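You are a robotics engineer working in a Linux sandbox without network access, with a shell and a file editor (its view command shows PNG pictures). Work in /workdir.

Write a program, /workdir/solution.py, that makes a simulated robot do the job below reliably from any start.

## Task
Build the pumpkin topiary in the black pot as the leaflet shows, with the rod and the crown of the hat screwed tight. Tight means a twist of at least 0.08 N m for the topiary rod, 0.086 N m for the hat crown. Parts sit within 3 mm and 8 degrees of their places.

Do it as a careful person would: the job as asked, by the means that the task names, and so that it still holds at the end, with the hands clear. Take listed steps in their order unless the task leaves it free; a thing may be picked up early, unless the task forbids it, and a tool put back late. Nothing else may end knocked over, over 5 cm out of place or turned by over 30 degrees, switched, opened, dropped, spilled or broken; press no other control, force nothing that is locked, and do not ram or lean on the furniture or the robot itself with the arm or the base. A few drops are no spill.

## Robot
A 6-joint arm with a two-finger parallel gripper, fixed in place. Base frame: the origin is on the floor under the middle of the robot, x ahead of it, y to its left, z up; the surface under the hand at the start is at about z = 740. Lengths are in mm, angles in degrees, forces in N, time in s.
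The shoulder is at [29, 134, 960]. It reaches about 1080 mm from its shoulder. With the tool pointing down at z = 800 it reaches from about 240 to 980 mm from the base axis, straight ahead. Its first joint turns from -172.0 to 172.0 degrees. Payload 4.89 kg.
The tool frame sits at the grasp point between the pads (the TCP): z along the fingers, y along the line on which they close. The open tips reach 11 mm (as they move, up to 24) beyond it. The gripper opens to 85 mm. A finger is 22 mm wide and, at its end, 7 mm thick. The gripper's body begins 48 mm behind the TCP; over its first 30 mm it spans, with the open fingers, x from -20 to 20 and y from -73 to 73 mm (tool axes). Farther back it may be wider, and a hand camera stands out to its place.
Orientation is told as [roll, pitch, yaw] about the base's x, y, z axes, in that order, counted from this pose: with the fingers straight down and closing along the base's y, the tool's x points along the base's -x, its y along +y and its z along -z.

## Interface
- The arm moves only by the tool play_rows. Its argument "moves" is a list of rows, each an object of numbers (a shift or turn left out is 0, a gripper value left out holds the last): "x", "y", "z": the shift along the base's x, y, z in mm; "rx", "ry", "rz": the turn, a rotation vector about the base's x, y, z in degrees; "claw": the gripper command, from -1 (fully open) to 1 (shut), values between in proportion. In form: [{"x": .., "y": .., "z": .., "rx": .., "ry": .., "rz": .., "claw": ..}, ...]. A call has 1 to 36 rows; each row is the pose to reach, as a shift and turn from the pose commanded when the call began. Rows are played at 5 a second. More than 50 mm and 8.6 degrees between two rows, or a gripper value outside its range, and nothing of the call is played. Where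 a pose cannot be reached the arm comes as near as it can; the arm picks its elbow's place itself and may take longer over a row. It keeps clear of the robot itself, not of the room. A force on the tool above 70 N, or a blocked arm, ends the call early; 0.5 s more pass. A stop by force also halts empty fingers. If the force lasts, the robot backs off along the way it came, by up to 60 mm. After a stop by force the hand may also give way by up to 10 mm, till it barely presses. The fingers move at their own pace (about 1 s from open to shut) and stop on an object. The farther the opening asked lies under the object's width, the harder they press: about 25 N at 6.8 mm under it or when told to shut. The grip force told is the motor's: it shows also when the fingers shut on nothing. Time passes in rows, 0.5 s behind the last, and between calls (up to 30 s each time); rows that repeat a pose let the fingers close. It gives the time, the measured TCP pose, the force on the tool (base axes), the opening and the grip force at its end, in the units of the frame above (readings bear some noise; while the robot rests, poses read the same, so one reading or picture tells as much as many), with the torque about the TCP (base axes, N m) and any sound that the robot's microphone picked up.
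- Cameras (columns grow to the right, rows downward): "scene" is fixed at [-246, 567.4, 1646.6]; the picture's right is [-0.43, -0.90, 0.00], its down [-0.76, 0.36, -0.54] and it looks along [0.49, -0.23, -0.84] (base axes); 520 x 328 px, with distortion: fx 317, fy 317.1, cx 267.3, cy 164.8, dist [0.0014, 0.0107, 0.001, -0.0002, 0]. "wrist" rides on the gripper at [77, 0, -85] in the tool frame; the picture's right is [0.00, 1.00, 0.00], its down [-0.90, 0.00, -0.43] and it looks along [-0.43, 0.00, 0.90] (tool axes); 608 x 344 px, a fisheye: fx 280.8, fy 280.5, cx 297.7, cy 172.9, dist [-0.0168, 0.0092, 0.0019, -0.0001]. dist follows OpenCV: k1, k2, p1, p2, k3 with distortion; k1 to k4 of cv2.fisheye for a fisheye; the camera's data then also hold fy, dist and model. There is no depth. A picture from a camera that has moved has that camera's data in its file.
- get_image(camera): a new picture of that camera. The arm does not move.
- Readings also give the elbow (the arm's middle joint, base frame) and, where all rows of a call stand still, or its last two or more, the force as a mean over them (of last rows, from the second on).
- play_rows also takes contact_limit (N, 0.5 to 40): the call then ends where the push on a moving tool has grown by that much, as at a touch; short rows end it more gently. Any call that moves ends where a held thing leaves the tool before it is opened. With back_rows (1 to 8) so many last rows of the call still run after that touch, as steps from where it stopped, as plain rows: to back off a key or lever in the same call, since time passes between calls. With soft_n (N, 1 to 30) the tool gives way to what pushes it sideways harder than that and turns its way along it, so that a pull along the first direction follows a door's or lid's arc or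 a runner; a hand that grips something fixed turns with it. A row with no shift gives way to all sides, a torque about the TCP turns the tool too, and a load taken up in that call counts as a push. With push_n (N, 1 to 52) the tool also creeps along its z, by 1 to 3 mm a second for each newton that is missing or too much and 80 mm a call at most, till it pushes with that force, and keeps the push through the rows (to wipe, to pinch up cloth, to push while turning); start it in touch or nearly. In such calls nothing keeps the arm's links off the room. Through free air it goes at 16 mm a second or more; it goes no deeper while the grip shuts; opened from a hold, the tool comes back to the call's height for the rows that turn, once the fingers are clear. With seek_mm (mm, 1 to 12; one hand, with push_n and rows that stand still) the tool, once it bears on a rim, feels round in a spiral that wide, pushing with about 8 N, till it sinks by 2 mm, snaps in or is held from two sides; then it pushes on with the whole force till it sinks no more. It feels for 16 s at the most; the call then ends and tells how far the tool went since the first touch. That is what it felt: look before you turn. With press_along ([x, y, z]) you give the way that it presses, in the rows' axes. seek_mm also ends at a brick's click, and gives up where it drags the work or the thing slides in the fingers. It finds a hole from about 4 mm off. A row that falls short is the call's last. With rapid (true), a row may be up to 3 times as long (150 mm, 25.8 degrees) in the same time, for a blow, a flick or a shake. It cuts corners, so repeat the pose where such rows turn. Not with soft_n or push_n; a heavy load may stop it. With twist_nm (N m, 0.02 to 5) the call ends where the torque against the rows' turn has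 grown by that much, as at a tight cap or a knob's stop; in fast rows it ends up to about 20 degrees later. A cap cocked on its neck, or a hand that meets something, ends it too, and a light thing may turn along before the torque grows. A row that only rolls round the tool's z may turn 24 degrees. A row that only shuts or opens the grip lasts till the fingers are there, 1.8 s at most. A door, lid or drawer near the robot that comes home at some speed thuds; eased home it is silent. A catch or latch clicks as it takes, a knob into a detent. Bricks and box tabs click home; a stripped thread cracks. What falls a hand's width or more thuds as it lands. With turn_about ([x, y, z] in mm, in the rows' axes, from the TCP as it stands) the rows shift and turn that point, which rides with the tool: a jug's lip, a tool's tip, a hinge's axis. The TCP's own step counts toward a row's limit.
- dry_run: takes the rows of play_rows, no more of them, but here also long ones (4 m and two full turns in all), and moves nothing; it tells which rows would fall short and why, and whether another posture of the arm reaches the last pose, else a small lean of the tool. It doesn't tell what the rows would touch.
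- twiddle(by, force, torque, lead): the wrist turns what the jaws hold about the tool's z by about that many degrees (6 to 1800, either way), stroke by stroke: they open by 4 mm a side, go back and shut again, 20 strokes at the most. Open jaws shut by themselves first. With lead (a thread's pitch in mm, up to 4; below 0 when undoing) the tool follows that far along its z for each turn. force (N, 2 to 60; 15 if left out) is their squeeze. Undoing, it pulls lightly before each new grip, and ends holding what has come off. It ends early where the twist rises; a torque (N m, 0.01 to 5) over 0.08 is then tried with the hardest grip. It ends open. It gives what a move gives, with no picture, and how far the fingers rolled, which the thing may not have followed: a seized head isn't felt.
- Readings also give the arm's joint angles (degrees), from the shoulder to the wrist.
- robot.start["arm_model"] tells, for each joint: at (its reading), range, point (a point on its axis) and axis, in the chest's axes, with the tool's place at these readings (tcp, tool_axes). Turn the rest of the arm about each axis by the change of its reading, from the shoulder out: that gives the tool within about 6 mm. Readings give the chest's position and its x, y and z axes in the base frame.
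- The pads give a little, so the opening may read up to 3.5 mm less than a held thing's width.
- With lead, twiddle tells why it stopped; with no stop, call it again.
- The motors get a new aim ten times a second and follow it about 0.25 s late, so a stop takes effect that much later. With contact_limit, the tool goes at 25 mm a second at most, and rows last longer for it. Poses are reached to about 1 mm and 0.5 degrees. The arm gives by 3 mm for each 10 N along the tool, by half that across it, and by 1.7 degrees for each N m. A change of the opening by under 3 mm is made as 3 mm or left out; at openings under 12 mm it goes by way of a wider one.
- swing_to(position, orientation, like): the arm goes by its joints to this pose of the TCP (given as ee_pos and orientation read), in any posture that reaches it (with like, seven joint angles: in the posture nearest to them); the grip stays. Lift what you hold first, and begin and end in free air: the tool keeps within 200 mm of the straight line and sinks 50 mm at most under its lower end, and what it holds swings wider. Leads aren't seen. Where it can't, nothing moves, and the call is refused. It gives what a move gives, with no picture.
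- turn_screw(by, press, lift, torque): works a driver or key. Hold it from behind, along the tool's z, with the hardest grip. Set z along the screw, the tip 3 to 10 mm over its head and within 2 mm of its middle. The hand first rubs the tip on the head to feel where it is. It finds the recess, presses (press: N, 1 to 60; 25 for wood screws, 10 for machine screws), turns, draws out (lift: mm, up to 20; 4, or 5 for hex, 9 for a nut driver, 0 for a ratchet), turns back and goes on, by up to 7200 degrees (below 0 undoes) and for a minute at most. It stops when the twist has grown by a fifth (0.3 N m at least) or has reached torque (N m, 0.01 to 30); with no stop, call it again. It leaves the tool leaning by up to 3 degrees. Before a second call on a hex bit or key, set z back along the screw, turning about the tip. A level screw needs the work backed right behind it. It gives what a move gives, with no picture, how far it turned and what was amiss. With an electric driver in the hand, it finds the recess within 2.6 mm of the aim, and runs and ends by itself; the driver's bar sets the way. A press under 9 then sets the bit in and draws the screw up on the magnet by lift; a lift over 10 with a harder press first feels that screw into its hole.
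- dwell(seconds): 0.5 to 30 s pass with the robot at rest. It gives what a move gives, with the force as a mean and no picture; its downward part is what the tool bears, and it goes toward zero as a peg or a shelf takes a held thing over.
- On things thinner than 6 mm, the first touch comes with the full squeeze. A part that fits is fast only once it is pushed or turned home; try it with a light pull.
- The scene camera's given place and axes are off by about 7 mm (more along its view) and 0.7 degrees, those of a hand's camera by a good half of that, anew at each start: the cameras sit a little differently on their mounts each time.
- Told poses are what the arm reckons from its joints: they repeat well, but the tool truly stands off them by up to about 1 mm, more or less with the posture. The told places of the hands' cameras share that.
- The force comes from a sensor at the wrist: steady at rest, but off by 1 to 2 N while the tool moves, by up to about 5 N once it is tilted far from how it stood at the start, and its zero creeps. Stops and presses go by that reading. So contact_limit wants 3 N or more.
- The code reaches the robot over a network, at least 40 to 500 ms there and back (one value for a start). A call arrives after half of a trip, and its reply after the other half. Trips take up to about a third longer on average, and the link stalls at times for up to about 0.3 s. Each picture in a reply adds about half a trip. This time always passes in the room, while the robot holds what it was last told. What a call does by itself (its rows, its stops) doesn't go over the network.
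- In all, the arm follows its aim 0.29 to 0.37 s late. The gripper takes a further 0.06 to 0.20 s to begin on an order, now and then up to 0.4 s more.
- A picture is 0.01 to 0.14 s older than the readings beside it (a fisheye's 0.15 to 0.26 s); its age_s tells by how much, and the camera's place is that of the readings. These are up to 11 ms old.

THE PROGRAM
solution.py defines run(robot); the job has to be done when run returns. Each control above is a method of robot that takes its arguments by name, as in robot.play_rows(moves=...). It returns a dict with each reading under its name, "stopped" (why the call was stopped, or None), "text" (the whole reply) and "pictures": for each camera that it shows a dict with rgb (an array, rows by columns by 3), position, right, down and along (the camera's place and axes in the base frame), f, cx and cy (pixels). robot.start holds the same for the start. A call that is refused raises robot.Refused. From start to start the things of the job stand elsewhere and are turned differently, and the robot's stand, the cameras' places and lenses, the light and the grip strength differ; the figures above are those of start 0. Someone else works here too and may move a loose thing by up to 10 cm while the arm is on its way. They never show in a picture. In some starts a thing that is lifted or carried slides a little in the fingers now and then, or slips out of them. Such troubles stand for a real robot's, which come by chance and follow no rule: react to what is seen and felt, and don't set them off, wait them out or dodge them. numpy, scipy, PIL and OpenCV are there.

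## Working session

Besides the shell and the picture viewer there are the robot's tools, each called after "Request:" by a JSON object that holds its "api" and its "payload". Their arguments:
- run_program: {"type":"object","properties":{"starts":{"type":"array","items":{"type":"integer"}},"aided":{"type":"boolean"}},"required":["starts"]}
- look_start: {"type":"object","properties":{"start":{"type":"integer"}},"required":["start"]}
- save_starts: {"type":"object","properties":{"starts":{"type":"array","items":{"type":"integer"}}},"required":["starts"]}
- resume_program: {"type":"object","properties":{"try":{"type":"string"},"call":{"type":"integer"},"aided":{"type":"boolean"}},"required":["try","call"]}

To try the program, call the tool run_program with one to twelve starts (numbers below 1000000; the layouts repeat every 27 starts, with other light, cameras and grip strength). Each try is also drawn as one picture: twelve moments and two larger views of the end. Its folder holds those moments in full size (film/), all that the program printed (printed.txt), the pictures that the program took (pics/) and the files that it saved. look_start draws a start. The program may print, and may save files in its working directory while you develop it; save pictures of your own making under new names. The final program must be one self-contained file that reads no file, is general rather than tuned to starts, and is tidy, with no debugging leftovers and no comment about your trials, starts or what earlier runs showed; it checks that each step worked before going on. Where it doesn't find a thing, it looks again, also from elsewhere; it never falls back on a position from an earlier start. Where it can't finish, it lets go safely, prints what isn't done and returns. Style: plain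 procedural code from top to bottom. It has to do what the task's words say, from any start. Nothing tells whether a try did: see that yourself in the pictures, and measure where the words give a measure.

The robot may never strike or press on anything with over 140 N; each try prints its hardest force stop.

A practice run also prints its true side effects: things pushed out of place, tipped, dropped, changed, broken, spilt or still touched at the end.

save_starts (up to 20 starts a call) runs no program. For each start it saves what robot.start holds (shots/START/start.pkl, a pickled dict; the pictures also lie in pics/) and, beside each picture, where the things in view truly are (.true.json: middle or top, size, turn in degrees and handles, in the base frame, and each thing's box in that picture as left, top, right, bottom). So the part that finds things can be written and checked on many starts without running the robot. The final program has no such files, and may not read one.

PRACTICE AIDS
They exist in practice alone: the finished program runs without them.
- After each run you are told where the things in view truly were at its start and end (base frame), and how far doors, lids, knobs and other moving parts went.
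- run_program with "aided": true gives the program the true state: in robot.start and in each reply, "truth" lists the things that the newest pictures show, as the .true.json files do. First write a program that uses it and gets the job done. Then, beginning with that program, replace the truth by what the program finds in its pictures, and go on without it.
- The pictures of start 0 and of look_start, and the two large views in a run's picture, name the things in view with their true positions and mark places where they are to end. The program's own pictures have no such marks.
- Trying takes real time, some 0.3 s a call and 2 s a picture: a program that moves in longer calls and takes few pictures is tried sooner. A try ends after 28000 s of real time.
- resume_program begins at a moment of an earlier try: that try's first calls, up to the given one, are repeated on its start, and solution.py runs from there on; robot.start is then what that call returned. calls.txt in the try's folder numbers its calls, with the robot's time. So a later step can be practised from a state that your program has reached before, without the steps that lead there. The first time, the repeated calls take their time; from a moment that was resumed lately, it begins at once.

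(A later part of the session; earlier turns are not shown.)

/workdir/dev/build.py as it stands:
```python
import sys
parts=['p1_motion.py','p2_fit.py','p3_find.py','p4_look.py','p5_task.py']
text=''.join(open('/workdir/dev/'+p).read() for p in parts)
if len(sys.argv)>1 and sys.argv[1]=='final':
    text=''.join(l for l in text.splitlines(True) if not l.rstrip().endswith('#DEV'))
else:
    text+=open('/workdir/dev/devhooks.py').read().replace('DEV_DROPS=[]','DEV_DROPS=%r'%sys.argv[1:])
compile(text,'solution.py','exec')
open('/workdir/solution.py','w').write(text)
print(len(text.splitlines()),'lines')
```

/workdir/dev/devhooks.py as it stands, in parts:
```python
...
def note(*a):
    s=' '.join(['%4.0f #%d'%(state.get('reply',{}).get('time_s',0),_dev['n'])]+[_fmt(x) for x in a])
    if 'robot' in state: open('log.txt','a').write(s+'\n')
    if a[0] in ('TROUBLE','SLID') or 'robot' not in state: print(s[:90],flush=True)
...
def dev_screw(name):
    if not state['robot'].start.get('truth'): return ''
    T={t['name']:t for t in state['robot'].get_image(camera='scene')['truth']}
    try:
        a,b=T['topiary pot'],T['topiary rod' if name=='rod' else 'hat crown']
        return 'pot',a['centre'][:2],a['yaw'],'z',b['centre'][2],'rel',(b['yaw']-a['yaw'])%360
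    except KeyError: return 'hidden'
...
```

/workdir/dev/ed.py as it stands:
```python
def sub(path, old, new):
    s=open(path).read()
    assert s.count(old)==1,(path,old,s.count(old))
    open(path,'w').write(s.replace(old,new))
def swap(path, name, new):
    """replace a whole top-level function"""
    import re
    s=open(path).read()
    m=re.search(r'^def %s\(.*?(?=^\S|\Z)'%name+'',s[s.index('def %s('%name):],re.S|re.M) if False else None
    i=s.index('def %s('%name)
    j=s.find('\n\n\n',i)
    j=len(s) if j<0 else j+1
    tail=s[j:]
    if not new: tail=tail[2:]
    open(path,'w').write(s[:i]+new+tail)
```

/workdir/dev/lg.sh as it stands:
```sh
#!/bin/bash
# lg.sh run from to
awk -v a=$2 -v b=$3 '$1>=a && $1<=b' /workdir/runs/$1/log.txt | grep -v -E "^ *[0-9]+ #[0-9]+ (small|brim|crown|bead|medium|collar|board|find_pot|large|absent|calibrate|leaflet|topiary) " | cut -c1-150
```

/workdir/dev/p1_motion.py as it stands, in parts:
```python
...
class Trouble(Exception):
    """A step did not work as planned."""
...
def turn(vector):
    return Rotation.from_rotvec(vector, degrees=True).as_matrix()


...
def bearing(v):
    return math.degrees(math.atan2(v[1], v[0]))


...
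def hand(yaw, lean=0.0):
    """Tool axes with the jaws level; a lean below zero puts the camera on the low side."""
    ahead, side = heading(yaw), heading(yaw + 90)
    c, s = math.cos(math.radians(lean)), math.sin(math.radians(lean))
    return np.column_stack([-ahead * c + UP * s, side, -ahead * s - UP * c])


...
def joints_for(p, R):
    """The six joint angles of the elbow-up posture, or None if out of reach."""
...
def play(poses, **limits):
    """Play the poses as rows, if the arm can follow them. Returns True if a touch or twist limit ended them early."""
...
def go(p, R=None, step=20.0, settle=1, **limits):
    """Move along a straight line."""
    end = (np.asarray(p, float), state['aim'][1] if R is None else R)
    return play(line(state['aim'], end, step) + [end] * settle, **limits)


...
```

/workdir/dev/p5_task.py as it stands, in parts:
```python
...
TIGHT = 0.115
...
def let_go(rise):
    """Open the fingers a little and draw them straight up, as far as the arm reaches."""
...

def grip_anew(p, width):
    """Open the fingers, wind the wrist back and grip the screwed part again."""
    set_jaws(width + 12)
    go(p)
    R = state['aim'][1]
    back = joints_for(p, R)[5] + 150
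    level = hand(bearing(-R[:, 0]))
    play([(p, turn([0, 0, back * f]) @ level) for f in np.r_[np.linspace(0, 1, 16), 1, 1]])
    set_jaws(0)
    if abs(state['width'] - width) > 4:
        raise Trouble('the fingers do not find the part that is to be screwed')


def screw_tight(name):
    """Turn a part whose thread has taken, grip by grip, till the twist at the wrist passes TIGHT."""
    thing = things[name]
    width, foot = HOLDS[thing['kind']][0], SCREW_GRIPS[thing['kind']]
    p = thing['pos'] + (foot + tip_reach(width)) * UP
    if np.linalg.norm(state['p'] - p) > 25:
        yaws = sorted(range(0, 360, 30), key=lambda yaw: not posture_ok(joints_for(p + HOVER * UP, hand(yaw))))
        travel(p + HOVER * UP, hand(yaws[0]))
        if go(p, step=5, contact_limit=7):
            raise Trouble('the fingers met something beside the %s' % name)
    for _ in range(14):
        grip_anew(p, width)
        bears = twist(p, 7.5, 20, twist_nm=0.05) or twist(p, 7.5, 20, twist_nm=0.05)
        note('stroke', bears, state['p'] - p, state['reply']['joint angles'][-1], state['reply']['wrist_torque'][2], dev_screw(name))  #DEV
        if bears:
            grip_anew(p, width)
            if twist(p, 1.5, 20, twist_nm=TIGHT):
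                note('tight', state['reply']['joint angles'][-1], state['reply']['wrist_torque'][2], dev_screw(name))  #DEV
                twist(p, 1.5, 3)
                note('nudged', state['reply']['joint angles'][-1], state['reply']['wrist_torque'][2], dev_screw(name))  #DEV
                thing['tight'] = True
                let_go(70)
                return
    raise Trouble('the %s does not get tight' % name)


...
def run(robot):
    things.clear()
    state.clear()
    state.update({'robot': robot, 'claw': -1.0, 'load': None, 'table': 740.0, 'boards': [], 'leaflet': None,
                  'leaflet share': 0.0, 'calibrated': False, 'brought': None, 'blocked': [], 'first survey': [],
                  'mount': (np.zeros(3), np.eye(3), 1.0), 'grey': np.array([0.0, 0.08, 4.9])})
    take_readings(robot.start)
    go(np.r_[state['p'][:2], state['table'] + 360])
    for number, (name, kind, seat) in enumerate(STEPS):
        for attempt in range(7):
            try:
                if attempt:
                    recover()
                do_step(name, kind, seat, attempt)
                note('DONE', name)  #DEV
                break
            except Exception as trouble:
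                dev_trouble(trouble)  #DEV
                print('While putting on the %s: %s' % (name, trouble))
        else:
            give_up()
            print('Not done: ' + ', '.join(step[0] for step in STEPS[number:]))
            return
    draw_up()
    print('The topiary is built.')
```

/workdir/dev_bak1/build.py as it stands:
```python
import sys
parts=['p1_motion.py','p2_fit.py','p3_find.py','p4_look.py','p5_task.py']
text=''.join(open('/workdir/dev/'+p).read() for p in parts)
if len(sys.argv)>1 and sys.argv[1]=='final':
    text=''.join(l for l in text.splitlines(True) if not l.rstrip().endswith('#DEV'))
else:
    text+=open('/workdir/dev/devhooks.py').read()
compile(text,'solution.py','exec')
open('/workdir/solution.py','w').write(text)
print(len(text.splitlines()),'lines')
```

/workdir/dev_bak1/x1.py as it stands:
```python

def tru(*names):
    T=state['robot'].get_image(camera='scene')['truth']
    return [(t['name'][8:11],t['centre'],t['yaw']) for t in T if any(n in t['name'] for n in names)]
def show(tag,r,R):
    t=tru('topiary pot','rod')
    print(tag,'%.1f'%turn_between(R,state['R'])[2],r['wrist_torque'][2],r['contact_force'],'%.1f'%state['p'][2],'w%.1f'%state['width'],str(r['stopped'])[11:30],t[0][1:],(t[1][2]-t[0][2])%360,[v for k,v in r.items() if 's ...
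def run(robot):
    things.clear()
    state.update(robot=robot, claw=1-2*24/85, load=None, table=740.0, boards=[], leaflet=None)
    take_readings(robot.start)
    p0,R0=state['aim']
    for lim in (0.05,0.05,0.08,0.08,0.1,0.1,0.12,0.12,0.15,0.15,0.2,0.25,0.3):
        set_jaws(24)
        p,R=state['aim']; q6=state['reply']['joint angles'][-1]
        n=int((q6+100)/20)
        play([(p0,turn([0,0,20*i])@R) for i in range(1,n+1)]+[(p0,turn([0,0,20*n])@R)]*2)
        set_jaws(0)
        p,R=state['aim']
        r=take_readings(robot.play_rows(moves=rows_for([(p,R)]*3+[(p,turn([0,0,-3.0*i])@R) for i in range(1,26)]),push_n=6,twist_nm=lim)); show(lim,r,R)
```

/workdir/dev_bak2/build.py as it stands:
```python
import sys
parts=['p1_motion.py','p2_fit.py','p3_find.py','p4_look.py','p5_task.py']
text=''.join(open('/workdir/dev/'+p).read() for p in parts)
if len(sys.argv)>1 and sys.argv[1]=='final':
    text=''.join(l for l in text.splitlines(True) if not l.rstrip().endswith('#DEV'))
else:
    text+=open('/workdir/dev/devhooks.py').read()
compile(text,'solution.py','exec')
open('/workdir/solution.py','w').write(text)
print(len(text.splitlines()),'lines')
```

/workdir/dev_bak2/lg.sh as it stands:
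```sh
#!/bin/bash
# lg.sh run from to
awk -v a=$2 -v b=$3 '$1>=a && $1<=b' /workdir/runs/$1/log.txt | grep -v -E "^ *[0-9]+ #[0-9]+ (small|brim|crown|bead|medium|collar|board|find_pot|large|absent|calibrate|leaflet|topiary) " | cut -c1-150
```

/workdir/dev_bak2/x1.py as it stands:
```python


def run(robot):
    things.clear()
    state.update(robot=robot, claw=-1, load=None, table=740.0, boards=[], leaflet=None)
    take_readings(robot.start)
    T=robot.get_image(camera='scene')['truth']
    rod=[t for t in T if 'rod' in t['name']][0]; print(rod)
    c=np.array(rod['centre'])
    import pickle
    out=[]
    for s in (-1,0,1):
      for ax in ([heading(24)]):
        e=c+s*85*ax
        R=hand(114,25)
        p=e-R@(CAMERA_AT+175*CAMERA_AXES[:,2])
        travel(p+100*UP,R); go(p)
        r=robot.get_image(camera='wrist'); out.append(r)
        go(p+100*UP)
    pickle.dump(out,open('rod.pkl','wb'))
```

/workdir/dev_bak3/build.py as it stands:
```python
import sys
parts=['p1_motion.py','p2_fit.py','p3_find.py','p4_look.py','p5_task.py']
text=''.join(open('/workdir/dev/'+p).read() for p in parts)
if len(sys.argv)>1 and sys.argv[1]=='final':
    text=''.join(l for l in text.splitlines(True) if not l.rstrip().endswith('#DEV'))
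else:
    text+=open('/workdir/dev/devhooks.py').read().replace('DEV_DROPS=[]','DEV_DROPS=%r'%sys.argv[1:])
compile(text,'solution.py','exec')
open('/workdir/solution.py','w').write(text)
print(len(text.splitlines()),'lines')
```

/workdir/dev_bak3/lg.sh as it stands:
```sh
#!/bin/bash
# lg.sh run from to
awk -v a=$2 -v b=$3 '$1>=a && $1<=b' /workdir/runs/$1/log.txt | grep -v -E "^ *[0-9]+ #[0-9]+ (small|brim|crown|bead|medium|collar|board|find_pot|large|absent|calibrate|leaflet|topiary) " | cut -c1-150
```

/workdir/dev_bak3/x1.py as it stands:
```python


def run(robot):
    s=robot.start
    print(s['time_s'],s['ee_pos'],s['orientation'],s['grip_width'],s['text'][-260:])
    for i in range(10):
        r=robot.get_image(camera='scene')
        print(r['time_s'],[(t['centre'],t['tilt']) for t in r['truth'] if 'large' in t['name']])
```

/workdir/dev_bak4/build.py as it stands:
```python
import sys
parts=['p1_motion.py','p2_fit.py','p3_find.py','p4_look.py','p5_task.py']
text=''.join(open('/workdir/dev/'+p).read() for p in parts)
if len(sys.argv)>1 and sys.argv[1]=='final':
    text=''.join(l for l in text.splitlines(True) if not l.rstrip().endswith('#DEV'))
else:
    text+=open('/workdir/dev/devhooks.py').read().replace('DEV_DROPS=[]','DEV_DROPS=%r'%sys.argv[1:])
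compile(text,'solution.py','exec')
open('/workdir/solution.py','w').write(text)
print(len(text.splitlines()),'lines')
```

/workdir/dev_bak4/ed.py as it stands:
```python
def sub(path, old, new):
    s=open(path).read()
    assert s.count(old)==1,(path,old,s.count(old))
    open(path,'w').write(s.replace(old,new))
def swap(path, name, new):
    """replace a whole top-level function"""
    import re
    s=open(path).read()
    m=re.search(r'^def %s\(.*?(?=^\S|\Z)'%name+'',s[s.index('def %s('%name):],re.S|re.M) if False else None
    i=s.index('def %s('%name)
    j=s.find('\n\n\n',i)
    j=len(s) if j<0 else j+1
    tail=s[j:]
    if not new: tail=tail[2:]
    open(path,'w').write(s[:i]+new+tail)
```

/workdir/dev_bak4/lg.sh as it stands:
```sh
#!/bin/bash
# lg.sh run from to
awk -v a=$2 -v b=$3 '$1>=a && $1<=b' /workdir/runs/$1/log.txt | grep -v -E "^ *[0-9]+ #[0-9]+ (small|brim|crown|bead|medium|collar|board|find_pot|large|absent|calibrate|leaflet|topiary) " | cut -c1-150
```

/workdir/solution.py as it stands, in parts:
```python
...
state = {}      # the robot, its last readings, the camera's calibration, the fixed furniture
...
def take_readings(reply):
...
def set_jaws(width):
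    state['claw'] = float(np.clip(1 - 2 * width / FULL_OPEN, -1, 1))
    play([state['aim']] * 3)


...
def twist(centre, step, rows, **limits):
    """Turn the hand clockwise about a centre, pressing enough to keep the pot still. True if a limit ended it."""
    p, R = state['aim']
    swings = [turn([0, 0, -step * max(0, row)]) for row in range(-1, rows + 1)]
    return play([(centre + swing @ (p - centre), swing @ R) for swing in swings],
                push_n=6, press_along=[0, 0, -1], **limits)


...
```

```bash
cd /workdir; grep -B8 -A14 "trouble" runs/039_start17/log.txt | cut -c1-170 | grep -v -E "board|find_pot"; grep -E "nudged|tight" runs/039_start17/log.txt; cat /tmp/fallen_crown.txt | tail -3
```

```text
1021 #92 slid to -0.4 (-1.40 0.00 0.50)
1046 #95 topiary 0.53 3 [-0.0 0.1 0.0] err[0.9 0.1 0.0]t0
1046 #95 absent small 0.14 0.00
1046 #95 seated bead 0.61 0.98 [0.7 -0.3 0.2] 1.44 err[0.6 -0.2 0.2]t0
1046 #95 DONE second bead
1064 #99 locate small pumpkin 4 (0.77) (0.12 [-0.2 0.1 1.1] err[0.3 -0.9 0.5]t0)
1078 #100 hover 0.74 1.00 [-0.2 -0.6 0.5] lean 0 slant 0 [0.0 0.0 10.8] 57.50
1085 #100 grip 0.00 20.90 [-0.1 0.1 -0.1] (-0.70 -1.00 2.00)
1085 #100 trouble the fingers missed the small pumpkin
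1134 #110 small (0.81) (err[0.3 -1.4 -1.1]t0)
1134 #110 brim (0.77) (err[0.9 -0.7 -0.4]t0)
1134 #110 crown (0.78) (err[1.3 -0.9 -0.7]t0)
1159 #114 locate small pumpkin 4 (0.78) (0.45 [0.1 0.3 1.5] err[0.4 -1.0 0.4]t0)
1165 #115 hover 0.75 1.00 [0.1 -0.5 0.7] lean 0 slant 0 [0.0 0.0 10.8] 57.50
1173 #115 grip 43.60 25.80 [0.2 0.0 0.0] (-0.30 -1.00 1.90)
1185 #116 in hand small 0.64 0.64 [0.2 -0.4 -0.3] -0.3 lean 0 w43.6 true[1.1 -0.3 0.0]t0
1185 #116 over pot 0.61 [-0.2 -0.6 0.0] 142
1191 #116 in at [-0.6 0.4 -22.0]
1193 #116 slid to 0.0 (-0.90 -1.30 3.30)
1214 #119 topiary 0.50 3 [-0.3 -0.3 0.0] err[1.1 0.2 -0.0]t0
 541 #47 tight -139.60 -0.12 (pot (270.00 380.00) 48.00 z 908.00 rel 190.00)
 543 #47 nudged -135.50 0.11 (pot (270.00 380.00) 48.00 z 908.00 rel 187.00)
1440 #134 tight -127.30 -0.14 (pot (271.00 380.00) 48.00 z 1024.00 rel 163.00)
1442 #134 nudged -123.30 0.09 (pot (271.00 380.00) 48.00 z 1024.00 rel 159.00)
hat crown 40 t ttt nnnttt ntt tt tttt t tt ttt tt tt ttt t ttt tt tt tt ttt ttt ttt tt t tt ttt tt ttt t t tt ttt ttt ttt tt nttt tt ttt tt tt t tt 741s
second bead 40 t tt t t t tt t t t t tt t t ntt t t t t t t t t t t t t t t tt t t t t tt t t t t t t 223s
```

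Request:
{"api": "run_program", "payload": {"starts": [19,22,23,24,25,26], "aided": true}}

```text
start 19: the program ran to its end; ended at 1593 s after 817 calls; force stops 0; side effects: none; picture: runs/040_start19/film.png
truly, at the start (base frame, mm): topiary pot middle [372.0, 595.0, 780.0], turned 92.0 degrees; leaf collar middle [335.0, 746.0, 755.0], turned -135.0 degrees; large bored pumpkin middle [119.0, 803.0, 775.0], turned 56.0 degrees; spacer bead middle [-16.0, 738.0, 749.0], turned 22.0 degrees; medium bored pumpkin middle [57.0, 640.0, 765.0], turned -78.0 degrees; spacer bead middle [212.0, 694.0, 761.0], turned -45.0 degrees; small bored pumpkin middle [527.0, 380.0, 783.0], turned -45.0 degrees; hat brim middle [254.0, 827.0, 757.0], turned 109.0 degrees; candy corn pick middle [653.0, 279.0, 751.0], turned 145.0 degrees; candy corn pick middle [370.0, 387.0, 751.0], turned 56.0 degrees; topiary rod middle [651.0, 369.0, 841.0], turned -45.0 degrees; hat crown middle [467.0, 320.0, 795.0], turned -45.0 degrees; topiary fittings board middle [559.0, 347.0, 753.0], turned -45.0 degrees
truly, at the end (base frame, mm): topiary pot middle [373.0, 596.0, 780.0], turned 91.0 degrees; leaf collar middle [373.0, 597.0, 825.0], turned -177.0 degrees; large bored pumpkin middle [374.0, 597.0, 853.0], turned -3.0 degrees; spacer bead middle [373.0, 596.0, 943.0], turned 3.0 degrees; medium bored pumpkin middle [373.0, 597.0, 914.0], turned -96.0 degrees; spacer bead middle [374.0, 597.0, 885.0], turned -141.0 degrees; small bored pumpkin middle [374.0, 597.0, 969.0], turned -21.0 degrees; hat brim middle [373.0, 597.0, 990.0], turned 94.0 degrees; candy corn pick middle [373.0, 644.0, 830.0], turned -58.0 degrees; candy corn pick middle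 [374.0, 550.0, 830.0], turned 66.0 degrees; hat crown middle [373.0, 597.0, 1024.0], turned -153.0 degrees; topiary leaflet middle [585.0, 786.0, 873.0], turned -45.0 degrees; topiary parts board middle [177.0, 729.0, 746.0], turned -45.0 degrees
The topiary is built.

start 22: the program ran to its end; ended at 1465 s after 861 calls; force stops 0; side effects: none; picture: runs/040_start22/film.png
truly, at the start (base frame, mm): topiary pot middle [392.0, 325.0, 780.0], turned 102.0 degrees; leaf collar middle [349.0, 543.0, 755.0], turned -62.0 degrees; large bored pumpkin middle [141.0, 607.0, 775.0], turned -9.0 degrees; spacer bead middle [219.0, 550.0, 761.0], turned 87.0 degrees; medium bored pumpkin middle [160.0, 429.0, 772.0], turned -66.0 degrees; spacer bead middle [296.0, 436.0, 749.0], turned 120.0 degrees; small bored pumpkin middle [566.0, 213.0, 783.0], turned -51.0 degrees; hat brim middle [190.0, 721.0, 744.0], turned 137.0 degrees; candy corn pick middle [629.0, 135.0, 776.0], turned -51.0 degrees; candy corn pick middle [567.0, 85.0, 776.0], turned -51.0 degrees; topiary rod middle [688.0, 189.0, 841.0], turned -51.0 degrees; hat crown middle [500.0, 160.0, 795.0], turned -51.0 degrees; topiary fittings board middle [595.0, 177.0, 753.0], turned -51.0 degrees
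truly, at the end (base frame, mm): topiary pot middle [392.0, 325.0, 780.0], turned 101.0 degrees; leaf collar middle [392.0, 325.0, 825.0], turned -78.0 degrees; large bored pumpkin middle [391.0, 325.0, 853.0], turned -31.0 degrees; medium bored pumpkin middle [392.0, 325.0, 914.0], turned -103.0 degrees; spacer bead middle [392.0, 325.0, 943.0], turned 86.0 degrees; small bored pumpkin middle [391.0, 325.0, 969.0], turned -34.0 degrees; hat brim middle [392.0, 325.0, 990.0], turned 96.0 degrees; candy corn pick middle [401.0, 279.0, 830.0], turned -31.0 degrees; candy corn pick middle [382.0, 371.0, 830.0], turned -14.0 degrees; hat crown middle [392.0, 325.0, 1024.0], turned -159.0 degrees; topiary parts board middle [220.0, 554.0, 746.0], turned -44.0 degrees; topiary leaflet middle [644.0, 587.0, 873.0], turned -41.0 degrees; topiary fittings board middle [595.0, 177.0, 753.0], turned -51.0 degrees
While putting on the leaf collar: the fingers missed the leaf collar
The topiary is built.

start 23: the program ran to its end; ended at 1427 s after 827 calls; force stops 0; side effects: none; picture: runs/040_start23/film.png
truly, at the start (base frame, mm): topiary pot middle [561.0, 394.0, 780.0], turned 46.0 degrees; leaf collar middle [482.0, 659.0, 745.0], turned -1.0 degrees; large bored pumpkin middle [294.0, 652.0, 775.0], turned 161.0 degrees; spacer bead middle [265.0, 518.0, 761.0], turned -97.0 degrees; medium bored pumpkin middle [305.0, 434.0, 772.0], turned -173.0 degrees; spacer bead middle [378.0, 558.0, 761.0], turned -145.0 degrees; small bored pumpkin middle [671.0, 246.0, 783.0], turned -45.0 degrees; hat brim middle [362.0, 721.0, 756.0], turned 6.0 degrees; candy corn pick middle [818.0, 153.0, 752.0], turned 124.0 degrees; candy corn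 pick middle [613.0, 16.0, 751.0], turned 145.0 degrees; topiary rod middle [795.0, 236.0, 841.0], turned -45.0 degrees; hat crown middle [611.0, 186.0, 795.0], turned -45.0 degrees; topiary parts board middle [322.0, 578.0, 746.0], turned -43.0 degrees
truly, at the end (base frame, mm): topiary pot middle [561.0, 393.0, 780.0], turned 45.0 degrees; leaf collar middle [561.0, 393.0, 825.0], turned -120.0 degrees; large bored pumpkin middle [561.0, 393.0, 853.0], turned 122.0 degrees; spacer bead middle [561.0, 393.0, 943.0], turned -144.0 degrees; medium bored pumpkin middle [561.0, 393.0, 914.0], turned -169.0 degrees; spacer bead middle [562.0, 393.0, 885.0], turned 167.0 degrees; small bored pumpkin middle [562.0, 393.0, 969.0], turned -28.0 degrees; hat brim middle [561.0, 393.0, 990.0], turned -15.0 degrees; candy corn pick middle [528.0, 360.0, 830.0], turned -177.0 degrees; candy corn pick middle [594.0, 427.0, 830.0], turned -28.0 degrees; hat crown middle [561.0, 393.0, 1024.0], turned -147.0 degrees; topiary leaflet middle [717.0, 650.0, 873.0], turned -46.0 degrees; topiary parts board middle [322.0, 578.0, 746.0], turned -43.0 degrees; topiary fittings board middle [703.0, 213.0, 753.0], turned -45.0 degrees
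The topiary is built.

start 24: the program ran to its end; ended at 1813 s after 1089 calls; force stops 0; side effects: none; picture: runs/040_start24/film.png
truly, at the start (base frame, mm): topiary pot middle [402.0, 454.0, 780.0], turned -9.0 degrees; leaf collar middle [302.0, 606.0, 757.0], turned -31.0 degrees; large bored pumpkin middle [25.0, 622.0, 763.0], turned -167.0 degrees; spacer bead middle [105.0, 572.0, 761.0], turned -112.0 degrees; medium bored pumpkin middle [65.0, 451.0, 766.0], turned 98.0 degrees; spacer bead middle [169.0, 456.0, 761.0], turned -9.0 degrees; small bored pumpkin middle [527.0, 238.0, 783.0], turned -45.0 degrees; hat brim middle [172.0, 767.0, 744.0], turned 147.0 degrees; candy corn pick middle [705.0, 180.0, 751.0], turned -27.0 degrees; candy corn pick middle [458.0, 28.0, 752.0], turned -35.0 degrees; topiary rod middle [651.0, 228.0, 841.0], turned -45.0 degrees; hat crown middle [467.0, 178.0, 795.0], turned -45.0 degrees; topiary fittings board middle [559.0, 206.0, 753.0], turned -45.0 degrees
truly, at the end (base frame, mm): topiary pot middle [402.0, 454.0, 780.0], turned -10.0 degrees; leaf collar middle [403.0, 454.0, 825.0], turned -37.0 degrees; large bored pumpkin middle [403.0, 453.0, 853.0], turned -89.0 degrees; medium bored pumpkin middle [403.0, 454.0, 914.0], turned -100.0 degrees; spacer bead middle [403.0, 454.0, 943.0], turned -23.0 degrees; small bored pumpkin middle [403.0, 454.0, 969.0], turned -18.0 degrees; hat brim middle [403.0, 454.0, 990.0], turned 109.0 degrees; candy corn pick middle [357.0, 462.0, 830.0], turned -41.0 degrees; candy corn pick middle [449.0, 446.0, 830.0], turned -133.0 degrees; hat crown middle [403.0, 454.0, 1024.0], turned -152.0 degrees; topiary leaflet middle [602.0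, 622.0, 873.0], turned -49.0 degrees; topiary parts board middle [177.0, 587.0, 746.0], turned -45.0 degrees
While putting on the first pick: the fingers met something beside the first pick
While putting on the first pick: stopped in row 1: the held thing left the tool; the commanded pose is now the measured one
While putting on the first pick: stopped in row 5: the held thing left the tool; the commanded pose is now the measured one
The topiary is built.

start 25: the program ran to its end; ended at 1507 s after 847 calls; force stops 0; side effects: none; picture: runs/040_start25/film.png
truly, at the start (base frame, mm): topiary pot middle [340.0, 327.0, 780.0], turned -180.0 degrees; leaf collar middle [289.0, 584.0, 757.0], turned 109.0 degrees; large bored pumpkin middle [134.0, 569.0, 775.0], turned 139.0 degrees; spacer bead middle [25.0, 568.0, 761.0], turned 126.0 degrees; medium bored pumpkin middle [130.0, 474.0, 772.0], turned -45.0 degrees; spacer bead middle [205.0, 498.0, 761.0], turned -135.0 degrees; small bored pumpkin middle [534.0, 241.0, 783.0], turned -49.0 degrees; hat brim middle [184.0, 750.0, 751.0], turned -77.0 degrees; candy corn pick middle [633.0, 87.0, 751.0], turned 92.0 degrees; candy corn pick middle [395.0, 96.0, 751.0], turned -5.0 degrees; topiary rod middle [657.0, 221.0, 841.0], turned -49.0 degrees; hat crown middle [470.0, 186.0, 795.0], turned -49.0 degrees; topiary parts board middle [154.0, 569.0, 746.0], turned -45.0 degrees
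truly, at the end (base frame, mm): topiary pot middle [340.0, 328.0, 780.0], turned 180.0 degrees; leaf collar middle [340.0, 329.0, 825.0], turned 118.0 degrees; large bored pumpkin middle [339.0, 328.0, 853.0], turned 52.0 degrees; spacer bead middle [340.0, 329.0, 885.0], turned -18.0 degrees; medium bored pumpkin middle [339.0, 329.0, 914.0], turned -83.0 degrees; spacer bead middle [339.0, 329.0, 943.0], turned -174.0 degrees; small bored pumpkin middle [339.0, 328.0, 969.0], turned -32.0 degrees; hat brim middle [339.0, 329.0, 990.0], turned -116.0 degrees; candy corn pick middle [386.0, 328.0, 830.0], turned -11.0 degrees; candy corn pick middle [293.0, 329.0, 830.0], turned -86.0 degrees; hat crown middle [340.0, 328.0, 1024.0], turned -162.0 degrees; topiary leaflet middle [586.0, 623.0, 873.0], turned -42.0 degrees; topiary fittings board middle [564.0, 206.0, 753.0], turned -49.0 degrees; topiary parts board middle [154.0, 569.0, 746.0], turned -45.0 degrees
The topiary is built.

start 26: the program ran to its end; ended at 1450 s after 820 calls; force stops 0; side effects: none; picture: runs/040_start26/film.png
truly, at the start (base frame, mm): topiary pot middle [423.0, 500.0, 780.0], turned 146.0 degrees; leaf collar middle [352.0, 709.0, 757.0], turned -45.0 degrees; large bored pumpkin middle [128.0, 724.0, 763.0], turned -28.0 degrees; spacer bead middle [220.0, 668.0, 761.0], turned 8.0 degrees; medium bored pumpkin middle [251.0, 492.0, 764.0], turned 145.0 degrees; spacer bead middle [356.0, 606.0, 749.0], turned -76.0 degrees; small bored pumpkin middle [607.0, 294.0, 783.0], turned -40.0 degrees; hat brim middle [192.0, 591.0, 757.0], turned 142.0 degrees; candy corn pick middle [683.0, 230.0, 776.0], turned -40.0 degrees; candy corn pick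 middle [631.0, 169.0, 776.0], turned -40.0 degrees; topiary rod middle [731.0, 294.0, 841.0], turned -40.0 degrees; hat crown middle [552.0, 230.0, 795.0], turned -40.0 degrees; topiary fittings board middle [641.0, 264.0, 753.0], turned -40.0 degrees
truly, at the end (base frame, mm): topiary pot middle [423.0, 499.0, 780.0], turned 145.0 degrees; leaf collar middle [422.0, 500.0, 825.0], turned 45.0 degrees; large bored pumpkin middle [422.0, 499.0, 853.0], turned -110.0 degrees; spacer bead middle [422.0, 500.0, 943.0], turned -23.0 degrees; medium bored pumpkin middle [423.0, 499.0, 914.0], turned -130.0 degrees; spacer bead middle [423.0, 500.0, 885.0], turned -175.0 degrees; small bored pumpkin middle [422.0, 500.0, 969.0], turned -17.0 degrees; hat brim middle [422.0, 500.0, 990.0], turned 118.0 degrees; candy corn pick middle [461.0, 473.0, 830.0], turned -8.0 degrees; candy corn pick middle [384.0, 526.0, 830.0], turned 1.0 degrees; hat crown middle [422.0, 500.0, 1024.0], turned -134.0 degrees; topiary parts board middle [247.0, 658.0, 746.0], turned -45.0 degrees; topiary leaflet middle [648.0, 718.0, 873.0], turned -44.0 degrees
The topiary is built.
```

```bash
cd /workdir; grep -B6 -A22 "trouble" runs/040_start22/log.txt | cut -c1-170 | grep -v -E "find_pot"; echo; bash dev/lg.sh 040_start24 90 700; grep -h -E "nudged|tight" runs/040*/log.txt
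```

```text
 498 #45 absent collar 0.20 0.96
 498 #45 seated rod 0.82 1.00 [0.0 0.0 0.4] 0.05 err[-0.3 -0.0 0.4]t0
 498 #45 DONE rod
 517 #49 locate leaf collar 4 (0.59 0.58) (23.46 [-0.0 0.3 0.2] err[0.1 -0.2 0.3]t23)
 530 #50 hover 0.58 1.00 [0.5 0.7 1.0] lean -40 slant 21 [8.0 0.0 17.1] 70.00
 539 #50 grip 0.00 29.00 [0.6 0.1 3.2] (-1.00 -0.60 7.70)
 539 #50 trouble the fingers missed the leaf collar
 591 #60 board 0.85 0.77 [594.2 177.1 128.8 26.0] err[-0.8 0.1 -0.2]
 591 #60 board 0.80 0.70 [220.3 554.1 136.1 12.0] err[0.3 0.1 0.1]
 591 #60 large (0.85 0.15) (err[-0.2 -0.7 0.7]t0)
 591 #60 small (0.84) (err[0.3 -1.1 -0.5]t0)
 591 #60 collar (0.73) (err[0.3 -0.8 0.2]t0)
 591 #60 brim (0.78) (err[0.7 0.0 0.8]t0)
 591 #60 crown (0.83) (err[-0.1 -1.0 -0.5]t0)
 591 #60 bead (0.79 0.44) (err[0.4 -1.1 1.0]t0 err[0.1 -0.4 0.9]t180)
 591 #60 medium (0.59 0.25 0.24) (err[0.3 -0.5 -0.6]t0)
 621 #64 locate leaf collar 4 (0.57 0.57) (0.47 [0.2 0.5 -0.2] err[0.5 -0.4 0.0]t0)
 630 #65 hover 0.54 1.00 [0.1 1.2 1.0] lean -40 slant 40 [8.0 0.0 17.1] 70.00
 638 #65 grip 56.00 38.20 [0.2 -0.1 0.2] (0.40 0.20 0.10)
 648 #66 in hand collar 0.56 0.60 [0.6 -0.4 -0.5] 0.6 lean -40 w55.7 true[-0.4 -0.2 0.2]t0
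 648 #66 over pot 0.74 [0.3 -0.5 0.0] 133
 654 #66 touch [0.0 0.0 0.0] [0.1 -0.1 -16.0] (0.60 0.30 -0.10)
 660 #66 touch [-0.5 0.8 0.0] [-0.2 0.7 -15.6] (0.50 0.50 0.60)
 666 #66 touch [-1.0 -0.8 0.0] [-0.2 -0.4 -15.8] (0.50 0.60 0.50)
 672 #66 in at [1.6 -0.1 -21.8]
 681 #66 slid to 0.3 (0.30 1.10 1.60)
 705 #69 topiary 0.72 3 [0.2 -0.2 0.0] err[-0.2 0.0 -0.0]t0
 705 #69 absent large 0.27 0.01

  90 #18 pick (0.70 0.67 0.08) (err[0.5 -1.3 0.0]t104 err[-0.3 -0.8 -0.4]t104)
  90 #18 rod (0.82 0.27 0.25) (err[-0.1 -0.4 -0.5]t0)
 123 #22 locate first pick 4 (0.77) (103.74 [-0.3 0.3 0.6] err[0.2 -1.0 0.7]t104)
 129 #23 hover 0.71 1.00 [0.3 0.9 -0.5] lean 96 slant 25 [16.9 0.0 24.3] 14.00
 136 #23 met at [-2.6 2.4 -9.1] (0.10 0.20 0.50)
 136 #23 trouble the fingers met something beside the first pick
 184 #33 pick (0.71 0.60 0.08) (err[0.0 -1.8 -0.4]t104 err[-5.6 -4.0 -0.8]t104)
 184 #33 rod (0.83 0.24 0.22) (err[-0.3 -0.4 -0.3]t0)
 216 #37 locate first pick 4 (0.76) (103.88 [-0.1 0.6 0.9] err[-0.1 -1.2 0.5]t104)
 229 #38 hover 0.81 1.00 [-0.2 0.4 -0.6] lean None slant 0 [-4.0 -0.0 8.6] 68.03
 236 #38 trouble stopped in row 1: the held thing left the tool; the commanded pose is now the measured one
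 288 #48 pick (0.74 0.74) (err[-0.3 -0.8 0.3]t104 err[0.4 -0.0 -0.1]t104)
 288 #48 rod (0.82 0.23 0.21) (err[0.1 0.2 -0.4]t0)
 317 #52 locate first pick 4 (0.75) (103.62 [-0.2 0.3 -0.5] err[-0.6 -0.5 -0.3]t104)
 321 #53 hover 0.78 1.00 [-0.3 -0.7 -0.8] lean -104 slant 0 [-2.9 0.0 15.6] 36.60
 329 #53 grip 22.70 40.80 [-0.2 0.1 0.2] (-0.10 -0.20 0.50)
 369 #57 locate first pick 4 (0.73) (103.74 [-0.3 -0.8 0.1] err[0.9 -0.3 0.3]t104)
 379 #58 hover 0.80 1.00 [0.1 0.1 2.0] lean -64 slant 40 [0.3 0.0 20.0] 36.60
 387 #58 grip 22.30 40.20 [0.2 0.0 0.4] (0.00 0.10 1.40)
 392 #58 trouble stopped in row 5: the held thing left the tool; the commanded pose is now the measured one
 425 #61 seated pick 0.11 0.00 [0.8 0.4 -0.4] 1.00 err[114.6 142.9 77.6]t104
 464 #71 pick (0.74 0.73) (err[0.9 -1.0 -0.7]t104 err[0.7 -0.0 0.1]t104)
 464 #71 rod (0.82 0.23 0.21) (err[0.4 0.3 -0.4]t0)
 494 #75 locate first pick 4 (0.74) (103.80 [0.3 0.2 0.4] err[1.3 -0.8 -0.3]t104)
 498 #76 hover 0.81 1.00 [0.1 0.1 1.0] lean -64 slant 40 [0.3 0.0 20.0] 36.60
 507 #76 grip 22.30 41.60 [0.1 -0.3 -0.0] (-0.20 -0.10 0.80)
 519 #77 in hand pick 0.67 0.71 [-0.3 -0.1 0.5] -3.2 lean -64 w22.3 true[1.5 0.4 1.3]t1
 523 #77 in at [0.0 0.1 -9.1]
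 525 #77 slid to 1.8 (-1.30 1.10 0.60)
 548 #80 seated pick 0.76 1.00 [0.3 -0.3 0.8] 0.50 err[-0.0 0.4 0.8]t0
 548 #80 DONE first pick
 573 #84 locate second pick 4 (0.77) (103.49 [0.3 0.7 -0.2] err[0.9 0.7 -0.1]t104)
 580 #85 hover 0.77 1.00 [0.3 0.4 -1.0] lean -104 slant 1 [-2.9 0.0 15.6] 36.60
 589 #85 grip 22.30 41.00 [-0.1 -0.2 0.2] (0.10 0.00 0.20)
 631 #89 locate second pick 4 (0.73) (103.43 [0.6 0.6 -0.0] err[0.8 -0.6 0.2]t104)
 641 #90 hover 0.78 1.00 [0.2 0.1 1.4] lean -64 slant 39 [0.3 0.0 20.0] 36.60
 649 #90 grip 22.30 40.70 [-0.1 0.1 -0.4] (0.60 -0.30 1.20)
 659 #91 in hand pick 0.64 0.67 [0.5 1.0 0.4] -2.8 lean -64 w22.3 true[1.7 0.2 0.6]t0
 659 #91 over pot 0.58 [-0.6 0.4 0.0] 78
 663 #91 in at [0.1 -0.1 -9.2]
 665 #91 slid to 2.2 (-0.90 1.40 0.00)
 689 #94 seated pick 0.74 1.00 [0.1 0.9 1.1] 1.01 err[-0.1 -0.3 1.1]t0
 689 #94 DONE second pick
 618 #47 tight -141.80 -0.14 (pot (373.00 596.00) 92.00 z 908.00 rel 145.00)
 621 #47 nudged -138.10 0.13 (pot (373.00 596.00) 92.00 z 908.00 rel 141.00)
1560 #119 tight -129.60 -0.11 (pot (373.00 596.00) 91.00 z 1024.00 rel 120.00)
1563 #119 nudged -125.50 0.13 (pot (373.00 596.00) 91.00 z 1024.00 rel 116.00)
 473 #42 tight -142.40 -0.07 (pot (392.00 325.00) 102.00 z 908.00 rel 106.00)
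 475 #42 nudged -138.20 0.14 (pot (392.00 325.00) 102.00 z 908.00 rel 102.00)
1438 #129 tight -131.40 -0.06 (pot (392.00 325.00) 101.00 z 1024.00 rel 105.00)
1440 #129 nudged -127.20 0.13 (pot (392.00 325.00) 101.00 z 1024.00 rel 100.00)
 564 #47 tight -134.50 -0.08 (pot (561.00 394.00) 46.00 z 908.00 rel 168.00)
 566 #47 nudged -130.40 0.11 (pot (561.00 394.00) 46.00 z 908.00 rel 166.00)
1400 #119 tight -130.80 -0.08 (pot (561.00 393.00) 45.00 z 1024.00 rel 172.00)
1402 #119 nudged -126.80 0.10 (pot (561.00 393.00) 45.00 z 1024.00 rel 168.00)
 916 #100 tight -133.20 -0.14 (pot (402.00 454.00) -10.00 z 908.00 rel 236.00)
 918 #100 nudged -129.30 0.13 (pot (402.00 454.00) -10.00 z 908.00 rel 234.00)
1787 #172 tight -138.40 -0.10 (pot (402.00 454.00) -10.00 z 1024.00 rel 222.00)
1789 #172 nudged -134.30 0.11 (pot (402.00 454.00) -10.00 z 1024.00 rel 218.00)
 563 #47 tight -141.00 -0.08 (pot (340.00 328.00) -180.00 z 908.00 rel 32.00)
 565 #47 nudged -137.00 0.16 (pot (340.00 328.00) -180.00 z 908.00 rel 29.00)
1478 #119 tight -139.20 -0.05 (pot (340.00 328.00) 180.00 z 1024.00 rel 22.00)
1480 #119 nudged -135.30 0.12 (pot (340.00 328.00) 180.00 z 1024.00 rel 18.00)
 555 #42 tight -147.40 -0.10 (pot (423.00 500.00) 146.00 z 908.00 rel 94.00)
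 557 #42 nudged -143.50 0.17 (pot (423.00 500.00) 146.00 z 908.00 rel 91.00)
1422 #114 tight -133.60 -0.07 (pot (423.00 499.00) 145.00 z 1024.00 rel 85.00)
1424 #114 nudged -129.60 0.10 (pot (423.00 499.00) 145.00 z 1024.00 rel 81.00)
```

```bash
cd /workdir; awk '$2>1395' runs/039_start17/calls.txt | tr '\n' ';' | cut -c1-2500; echo; tail -12 runs/039_start17/log.txt; cat dev/x1.py | head -40
```

```text
829 1395.8 s play_rows;830 1395.9 s dry_run;831 1401.4 s play_rows;832 1401.4 s dry_run;833 1406.5 s play_rows;834 1406.6 s get_image;835 1408.7 s play_rows;836 1409.8 s play_rows;837 1409.9 s dry_run;838 1414.1 s play_rows;839 1415.8 s play_rows;840 1415.9 s dry_run;841 1420.9 s play_rows;842 1421.0 s dry_run;843 1424.8 s play_rows;844 1424.9 s get_image;845 1426.4 s play_rows;846 1427.4 s play_rows;847 1427.5 s dry_run;848 1431.8 s play_rows;849 1433.5 s play_rows;850 1433.5 s dry_run;851 1440.3 s play_rows;852 1440.3 s get_image;853 1440.5 s dry_run;854 1442.1 s play_rows;855 1442.2 s get_image;856 1444.2 s play_rows;857 1444.2 s dry_run;858 1445.5 s play_rows;859 1445.6 s dry_run;860 1447.2 s play_rows;861 1449.1 s play_rows;862 1449.2 s dry_run;863 1451.5 s play_rows;864 1451.6 s get_image;865 1451.7 s dry_run;866 1456.8 s play_rows;867 1456.9 s dry_run;868 1458.7 s play_rows;869 1458.8 s get_image;870 1458.9 s dry_run;871 1463.6 s play_rows;872 1463.7 s get_image;873 1463.8 s dry_run;874 1465.5 s play_rows;

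1336 #134 thread touch True 40 [-0.7 0.4 -3.3]
1346 #134 turned [0.1 -0.6 -4.3] (-1.60 0.80 6.60)
1348 #134 holds [0.3 -0.4 -4.3] (-1.30 -0.50 1.50)
1368 #134 stroke False [0.0 0.2 -0.8] 150.20 -0.02 (pot (270.00 380.00) 48.00 z 1027.00 rel 306.00)
1387 #134 stroke False [0.0 0.2 -1.3] 149.90 -0.02 (pot (270.00 380.00) 48.00 z 1026.00 rel 7.00)
1406 #134 stroke False [-0.1 -0.0 -1.6] 150.00 -0.01 (pot (270.00 380.00) 48.00 z 1025.00 rel 66.00)
1425 #134 stroke True [0.1 0.3 -1.3] 91.30 -0.09 (pot (270.00 380.00) 48.00 z 1024.00 rel 185.00)
1440 #134 tight -127.30 -0.14 (pot (271.00 380.00) 48.00 z 1024.00 rel 163.00)
1442 #134 nudged -123.30 0.09 (pot (271.00 380.00) 48.00 z 1024.00 rel 159.00)
1464 #137 topiary 0.64 3 [0.2 -0.1 0.0] err[0.3 0.1 -0.0]t0
1464 #137 seated crown 0.81 1.00 [-0.0 -0.0 -0.0] 0.10 err[0.3 0.1 -0.0]t0
1464 #137 DONE hat crown


def run(robot):
    import pickle,time,re
    state.update(robot=robot, claw=-1.0, load=None)
    take_readings(robot.start)
    go(np.r_[ARM_BASE[:2],1100]+600*heading(45),hand(45))
    q0=joints_for(*state['aim']); rng=np.random.default_rng(1); out=[]; t0=time.time()
    while len(out)<700:
        q=rng.uniform(LOWEST_JOINTS,HIGHEST_JOINTS); q[0]=rng.uniform(-40,125)
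        if len(out)%2: q[4]=rng.uniform(125,165)
        p,R,_=arm_at(q)
        if not posture_ok(q) or not 750<p[2]<1150 or R[2,2]>0.1 or np.linalg.norm((p-ARM_BASE)[:2])<250: continue
        qs=[q0+f*(q-q0) for f in np.linspace(0,1,31)[1:]]
        try: r=robot.dry_run(moves=rows_for([arm_at(x)[:2] for x in qs]))
        except robot.Refused as e: continue
        out.append((np.array(qs),r['text']))
    pickle.dump(out,open('probe.pkl','wb')); print(time.time()-t0)
```

```bash
cd /workdir; cat > dev/x1.py <<'E'


def run(robot):
    state.update(robot=robot, claw=1.0, load=None)
    take_readings(robot.start)
    p=state['p'].copy()
    def rd(tag):
        r=robot.dwell(seconds=0.6); T={t['name']:t for t in robot.get_image(camera='scene')['truth']}
        print(tag,'q6',r['joint angles'][-1],'tz',state['reply']['wrist_torque'][2],r['wrist_torque'][2],'F',r['contact_force'][2],'pot',T['topiary pot']['yaw'],'crown',T['hat crown']['yaw'])
    rd('start'); rd('start')
    for i in range(7):
        twist(p,1.0,2); rd('fwd')
    set_jaws(44); rd('open'); rd('open')
E
python3 dev/build.py; cat dev/x1.py >> solution.py
```

```text
1826 lines
```

Request:
{"api": "resume_program", "payload": {"try": "039_start17", "call": 854, "aided": true}}

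```text
start 17: the program ran to its end; ended at 1469 s after 37 calls; force stops 0; side effects: none; picture: runs/041_start17/film.png
truly, at the start (base frame, mm): topiary pot middle [270.0, 381.0, 780.0], turned 49.0 degrees; leaf collar middle [300.0, 723.0, 745.0], turned 179.0 degrees; large bored pumpkin middle [119.0, 718.0, 763.0], turned -154.0 degrees; spacer bead middle [61.0, 652.0, 749.0], turned -73.0 degrees; medium bored pumpkin middle [86.0, 427.0, 772.0], turned 63.0 degrees; spacer bead middle [216.0, 420.0, 749.0], turned -73.0 degrees; small bored pumpkin middle [494.0, 212.0, 783.0], turned -43.0 degrees; hat brim middle [107.0, 566.0, 757.0], turned 40.0 degrees; candy corn pick middle [635.0, 114.0, 751.0], turned -50.0 degrees; candy corn pick middle [512.0, 85.0, 776.0], turned -43.0 degrees; topiary rod middle [618.0, 205.0, 841.0], turned -43.0 degrees; hat crown middle [435.0, 150.0, 795.0], turned -43.0 degrees; topiary leaflet middle [597.0, 570.0, 873.0], turned -47.0 degrees; topiary parts board middle [141.0, 552.0, 746.0], turned -45.0 degrees
truly, at the end (base frame, mm): topiary pot middle [271.0, 380.0, 780.0], turned 48.0 degrees; leaf collar middle [271.0, 380.0, 825.0], turned 132.0 degrees; large bored pumpkin middle [271.0, 380.0, 853.0], turned 146.0 degrees; spacer bead middle [271.0, 380.0, 943.0], turned 170.0 degrees; medium bored pumpkin middle [270.0, 380.0, 914.0], turned 144.0 degrees; spacer bead middle [271.0, 380.0, 885.0], turned -175.0 degrees; small bored pumpkin middle [271.0, 381.0, 969.0], turned 0.0 degrees; hat brim middle [271.0, 381.0, 990.0], turned 3.0 degrees; candy corn pick middle [239.0, 346.0, 830.0], turned -115.0 degrees; candy corn pick middle [303.0, 415.0, 830.0], turned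 12.0 degrees; hat crown middle [271.0, 380.0, 1024.0], turned -167.0 degrees; topiary parts board middle [141.0, 552.0, 746.0], turned -45.0 degrees; topiary leaflet middle [597.0, 570.0, 873.0], turned -47.0 degrees; topiary fittings board middle [526.0, 180.0, 753.0], turned -43.0 degrees
start q6 -123.1 tz 0.09 0.02 F 7.3 pot 48.0 crown -153.0
start q6 -123.1 tz 0.09 -0.01 F 7.2 pot 48.0 crown -153.0
fwd q6 -121.1 tz 0.09 0.02 F 4.9 pot 48.0 crown -155.0
fwd q6 -119.0 tz 0.09 0.03 F 7.5 pot 48.0 crown -157.0
fwd q6 -117.1 tz 0.11 0.03 F 4.6 pot 48.0 crown -159.0
fwd q6 -114.9 tz 0.11 0.03 F 7.3 pot 48.0 crown -161.0
fwd q6 -113.1 tz 0.11 0.03 F 5.0 pot 48.0 crown -163.0
fwd q6 -110.9 tz 0.14 0.03 F 4.8 pot 48.0 crown -165.0
fwd q6 -108.9 tz 0.12 0.04 F 4.9 pot 48.0 crown -167.0
open q6 -108.9 tz -0.04 -0.04 F 2.3 pot 48.0 crown -167.0
open q6 -108.9 tz -0.04 -0.04 F 2.1 pot 48.0 crown -167.0
```

```bash
cd /workdir; python3 - <<'E'
import sys; sys.path.insert(0,'dev')
from ed import *
P='dev/p5_task.py'
swap(P,'grip_anew','''def grip_anew(p, width):
    """Open the fingers, wind the wrist back and grip the screwed part again. Returns the twist read with a free hand."""
    set_jaws(width + 12)
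    go(p)
    R = state['aim'][1]
    back = joints_for(p, R)[5] + 150
    level = hand(bearing(-R[:, 0]))
    play([(p, turn([0, 0, back * f]) @ level) for f in np.r_[np.linspace(0, 1, 16), 1, 1]])
    idle = state['robot'].dwell(seconds=0.6)['wrist_torque'][2]
    set_jaws(0)
    if abs(state['width'] - width) > 4:
        raise Trouble('the fingers do not find the part that is to be screwed')
    return idle


def tighten(p, width):
    """Slowly turn a part that has begun to bear. True once the twist, measured while it turns, has reached TIGHT."""
    idle = grip_anew(p, width)
    if twist(p, 1.5, 20, twist_nm=TIGHT):
        for _ in range(4):
            twist(p, 1.5, 3)
            note('nudged', state['reply']['joint angles'][-1], state['reply']['wrist_torque'][2], 'idle', idle)  #DEV
            if state['reply']['wrist_torque'][2] - idle >= TIGHT:
                return True
    return False
''')
sub(P,'''        if bears:
            grip_anew(p, width)
            if twist(p, 1.5, 20, twist_nm=TIGHT):
                note('tight', state['reply']['joint angles'][-1], state['reply']['wrist_torque'][2], dev_screw(name))  #DEV
                twist(p, 1.5, 3)
                note('nudged', state['reply']['joint angles'][-1], state['reply']['wrist_torque'][2], dev_screw(name))  #DEV
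                thing['tight'] = True
                let_go(70)
                return
''','''        if bears and tighten(p, width):
            let_go(70)
            return
''')
sub(P,"for attempt in range(7):","for attempt in range(10):")
E
grep -n "'tight'" dev/p*.py; python3 dev/build.py
```

```text
1834 lines
```

Request:
{"api": "run_program", "payload": {"starts": [1000,1001]}}

```text
start 1000: the program ran to its end; ended at 1976 s after 1093 calls; force stops 0; side effects: none; picture: runs/042_start1000/film.png
truly, at the start (base frame, mm): topiary pot middle [278.0, 390.0, 780.0], turned 107.0 degrees; leaf collar middle [283.0, 675.0, 754.0], turned -31.0 degrees; large bored pumpkin middle [30.0, 710.0, 763.0], turned 113.0 degrees; spacer bead middle [-13.0, 650.0, 749.0], turned -104.0 degrees; medium bored pumpkin middle [44.0, 473.0, 766.0], turned -39.0 degrees; spacer bead middle [155.0, 517.0, 761.0], turned -135.0 degrees; small bored pumpkin middle [485.0, 266.0, 783.0], turned -33.0 degrees; hat brim middle [135.0, 800.0, 744.0], turned -68.0 degrees; candy corn pick middle [620.0, 169.0, 751.0], turned 165.0 degrees; candy corn pick middle [392.0, 250.0, 751.0], turned -47.0 degrees; topiary rod middle [609.0, 282.0, 841.0], turned -33.0 degrees; hat crown middle [439.0, 195.0, 795.0], turned -33.0 degrees; topiary fittings board middle [523.0, 241.0, 753.0], turned -33.0 degrees
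truly, at the end (base frame, mm): topiary pot middle [264.0, 446.0, 780.0], turned 111.0 degrees; leaf collar middle [264.0, 446.0, 825.0], turned -126.0 degrees; large bored pumpkin middle [264.0, 447.0, 853.0], turned 87.0 degrees; spacer bead middle [264.0, 446.0, 943.0], turned -159.0 degrees; medium bored pumpkin middle [264.0, 447.0, 914.0], turned -145.0 degrees; spacer bead middle [264.0, 447.0, 885.0], turned 39.0 degrees; small bored pumpkin middle [264.0, 447.0, 969.0], turned 0.0 degrees; hat brim middle [264.0, 446.0, 990.0], turned -99.0 degrees; candy corn pick middle [281.0, 402.0, 830.0], turned 5.0 degrees; candy corn pick middle [247.0, 490.0, 830.0], turned -9.0 degrees; hat crown middle [264.0, 446.0, 1024.0], turned -133.0 degrees; topiary parts board middle [141.0, 623.0, 746.0], turned -45.0 degrees; topiary leaflet middle [521.0, 696.0, 873.0], turned -46.0 degrees
While putting on the first pick: the first pick does not find its way in
The topiary is built.

start 1001: the program ran to its end; ended at 1614 s after 966 calls; force stops 0; side effects: none; picture: runs/042_start1001/film.png
truly, at the start (base frame, mm): topiary pot middle [426.0, 427.0, 780.0], turned -165.0 degrees; leaf collar middle [381.0, 653.0, 753.0], turned 146.0 degrees; large bored pumpkin middle [204.0, 628.0, 775.0], turned 143.0 degrees; spacer bead middle [175.0, 706.0, 761.0], turned 152.0 degrees; medium bored pumpkin middle [91.0, 495.0, 766.0], turned 124.0 degrees; spacer bead middle [331.0, 575.0, 754.0], turned -135.0 degrees; small bored pumpkin middle [576.0, 285.0, 783.0], turned -46.0 degrees; hat brim middle [203.0, 805.0, 744.0], turned 73.0 degrees; candy corn pick middle [738.0, 220.0, 751.0], turned 147.0 degrees; candy corn pick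 middle [529.0, 332.0, 751.0], turned 125.0 degrees; topiary rod middle [700.0, 272.0, 841.0], turned -46.0 degrees; hat crown middle [515.0, 226.0, 795.0], turned -46.0 degrees; topiary parts board middle [212.0, 623.0, 746.0], turned -45.0 degrees
truly, at the end (base frame, mm): topiary pot middle [427.0, 427.0, 780.0], turned -167.0 degrees; leaf collar middle [427.0, 427.0, 825.0], turned -53.0 degrees; large bored pumpkin middle [427.0, 427.0, 853.0], turned 133.0 degrees; medium bored pumpkin middle [427.0, 427.0, 914.0], turned -145.0 degrees; spacer bead middle [427.0, 427.0, 943.0], turned -61.0 degrees; small bored pumpkin middle [427.0, 427.0, 969.0], turned -29.0 degrees; hat brim middle [427.0, 427.0, 990.0], turned 35.0 degrees; candy corn pick middle [381.0, 416.0, 830.0], turned 25.0 degrees; candy corn pick middle [473.0, 438.0, 830.0], turned 63.0 degrees; hat crown middle [427.0, 427.0, 1024.0], turned -165.0 degrees; topiary leaflet middle [650.0, 660.0, 873.0], turned -51.0 degrees; topiary parts board middle [212.0, 623.0, 746.0], turned -45.0 degrees; topiary fittings board middle [608.0, 252.0, 753.0], turned -46.0 degrees
While putting on the first pick: stopped in row 21: the held thing left the tool; the commanded pose is now the measured one
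The topiary is built.
```

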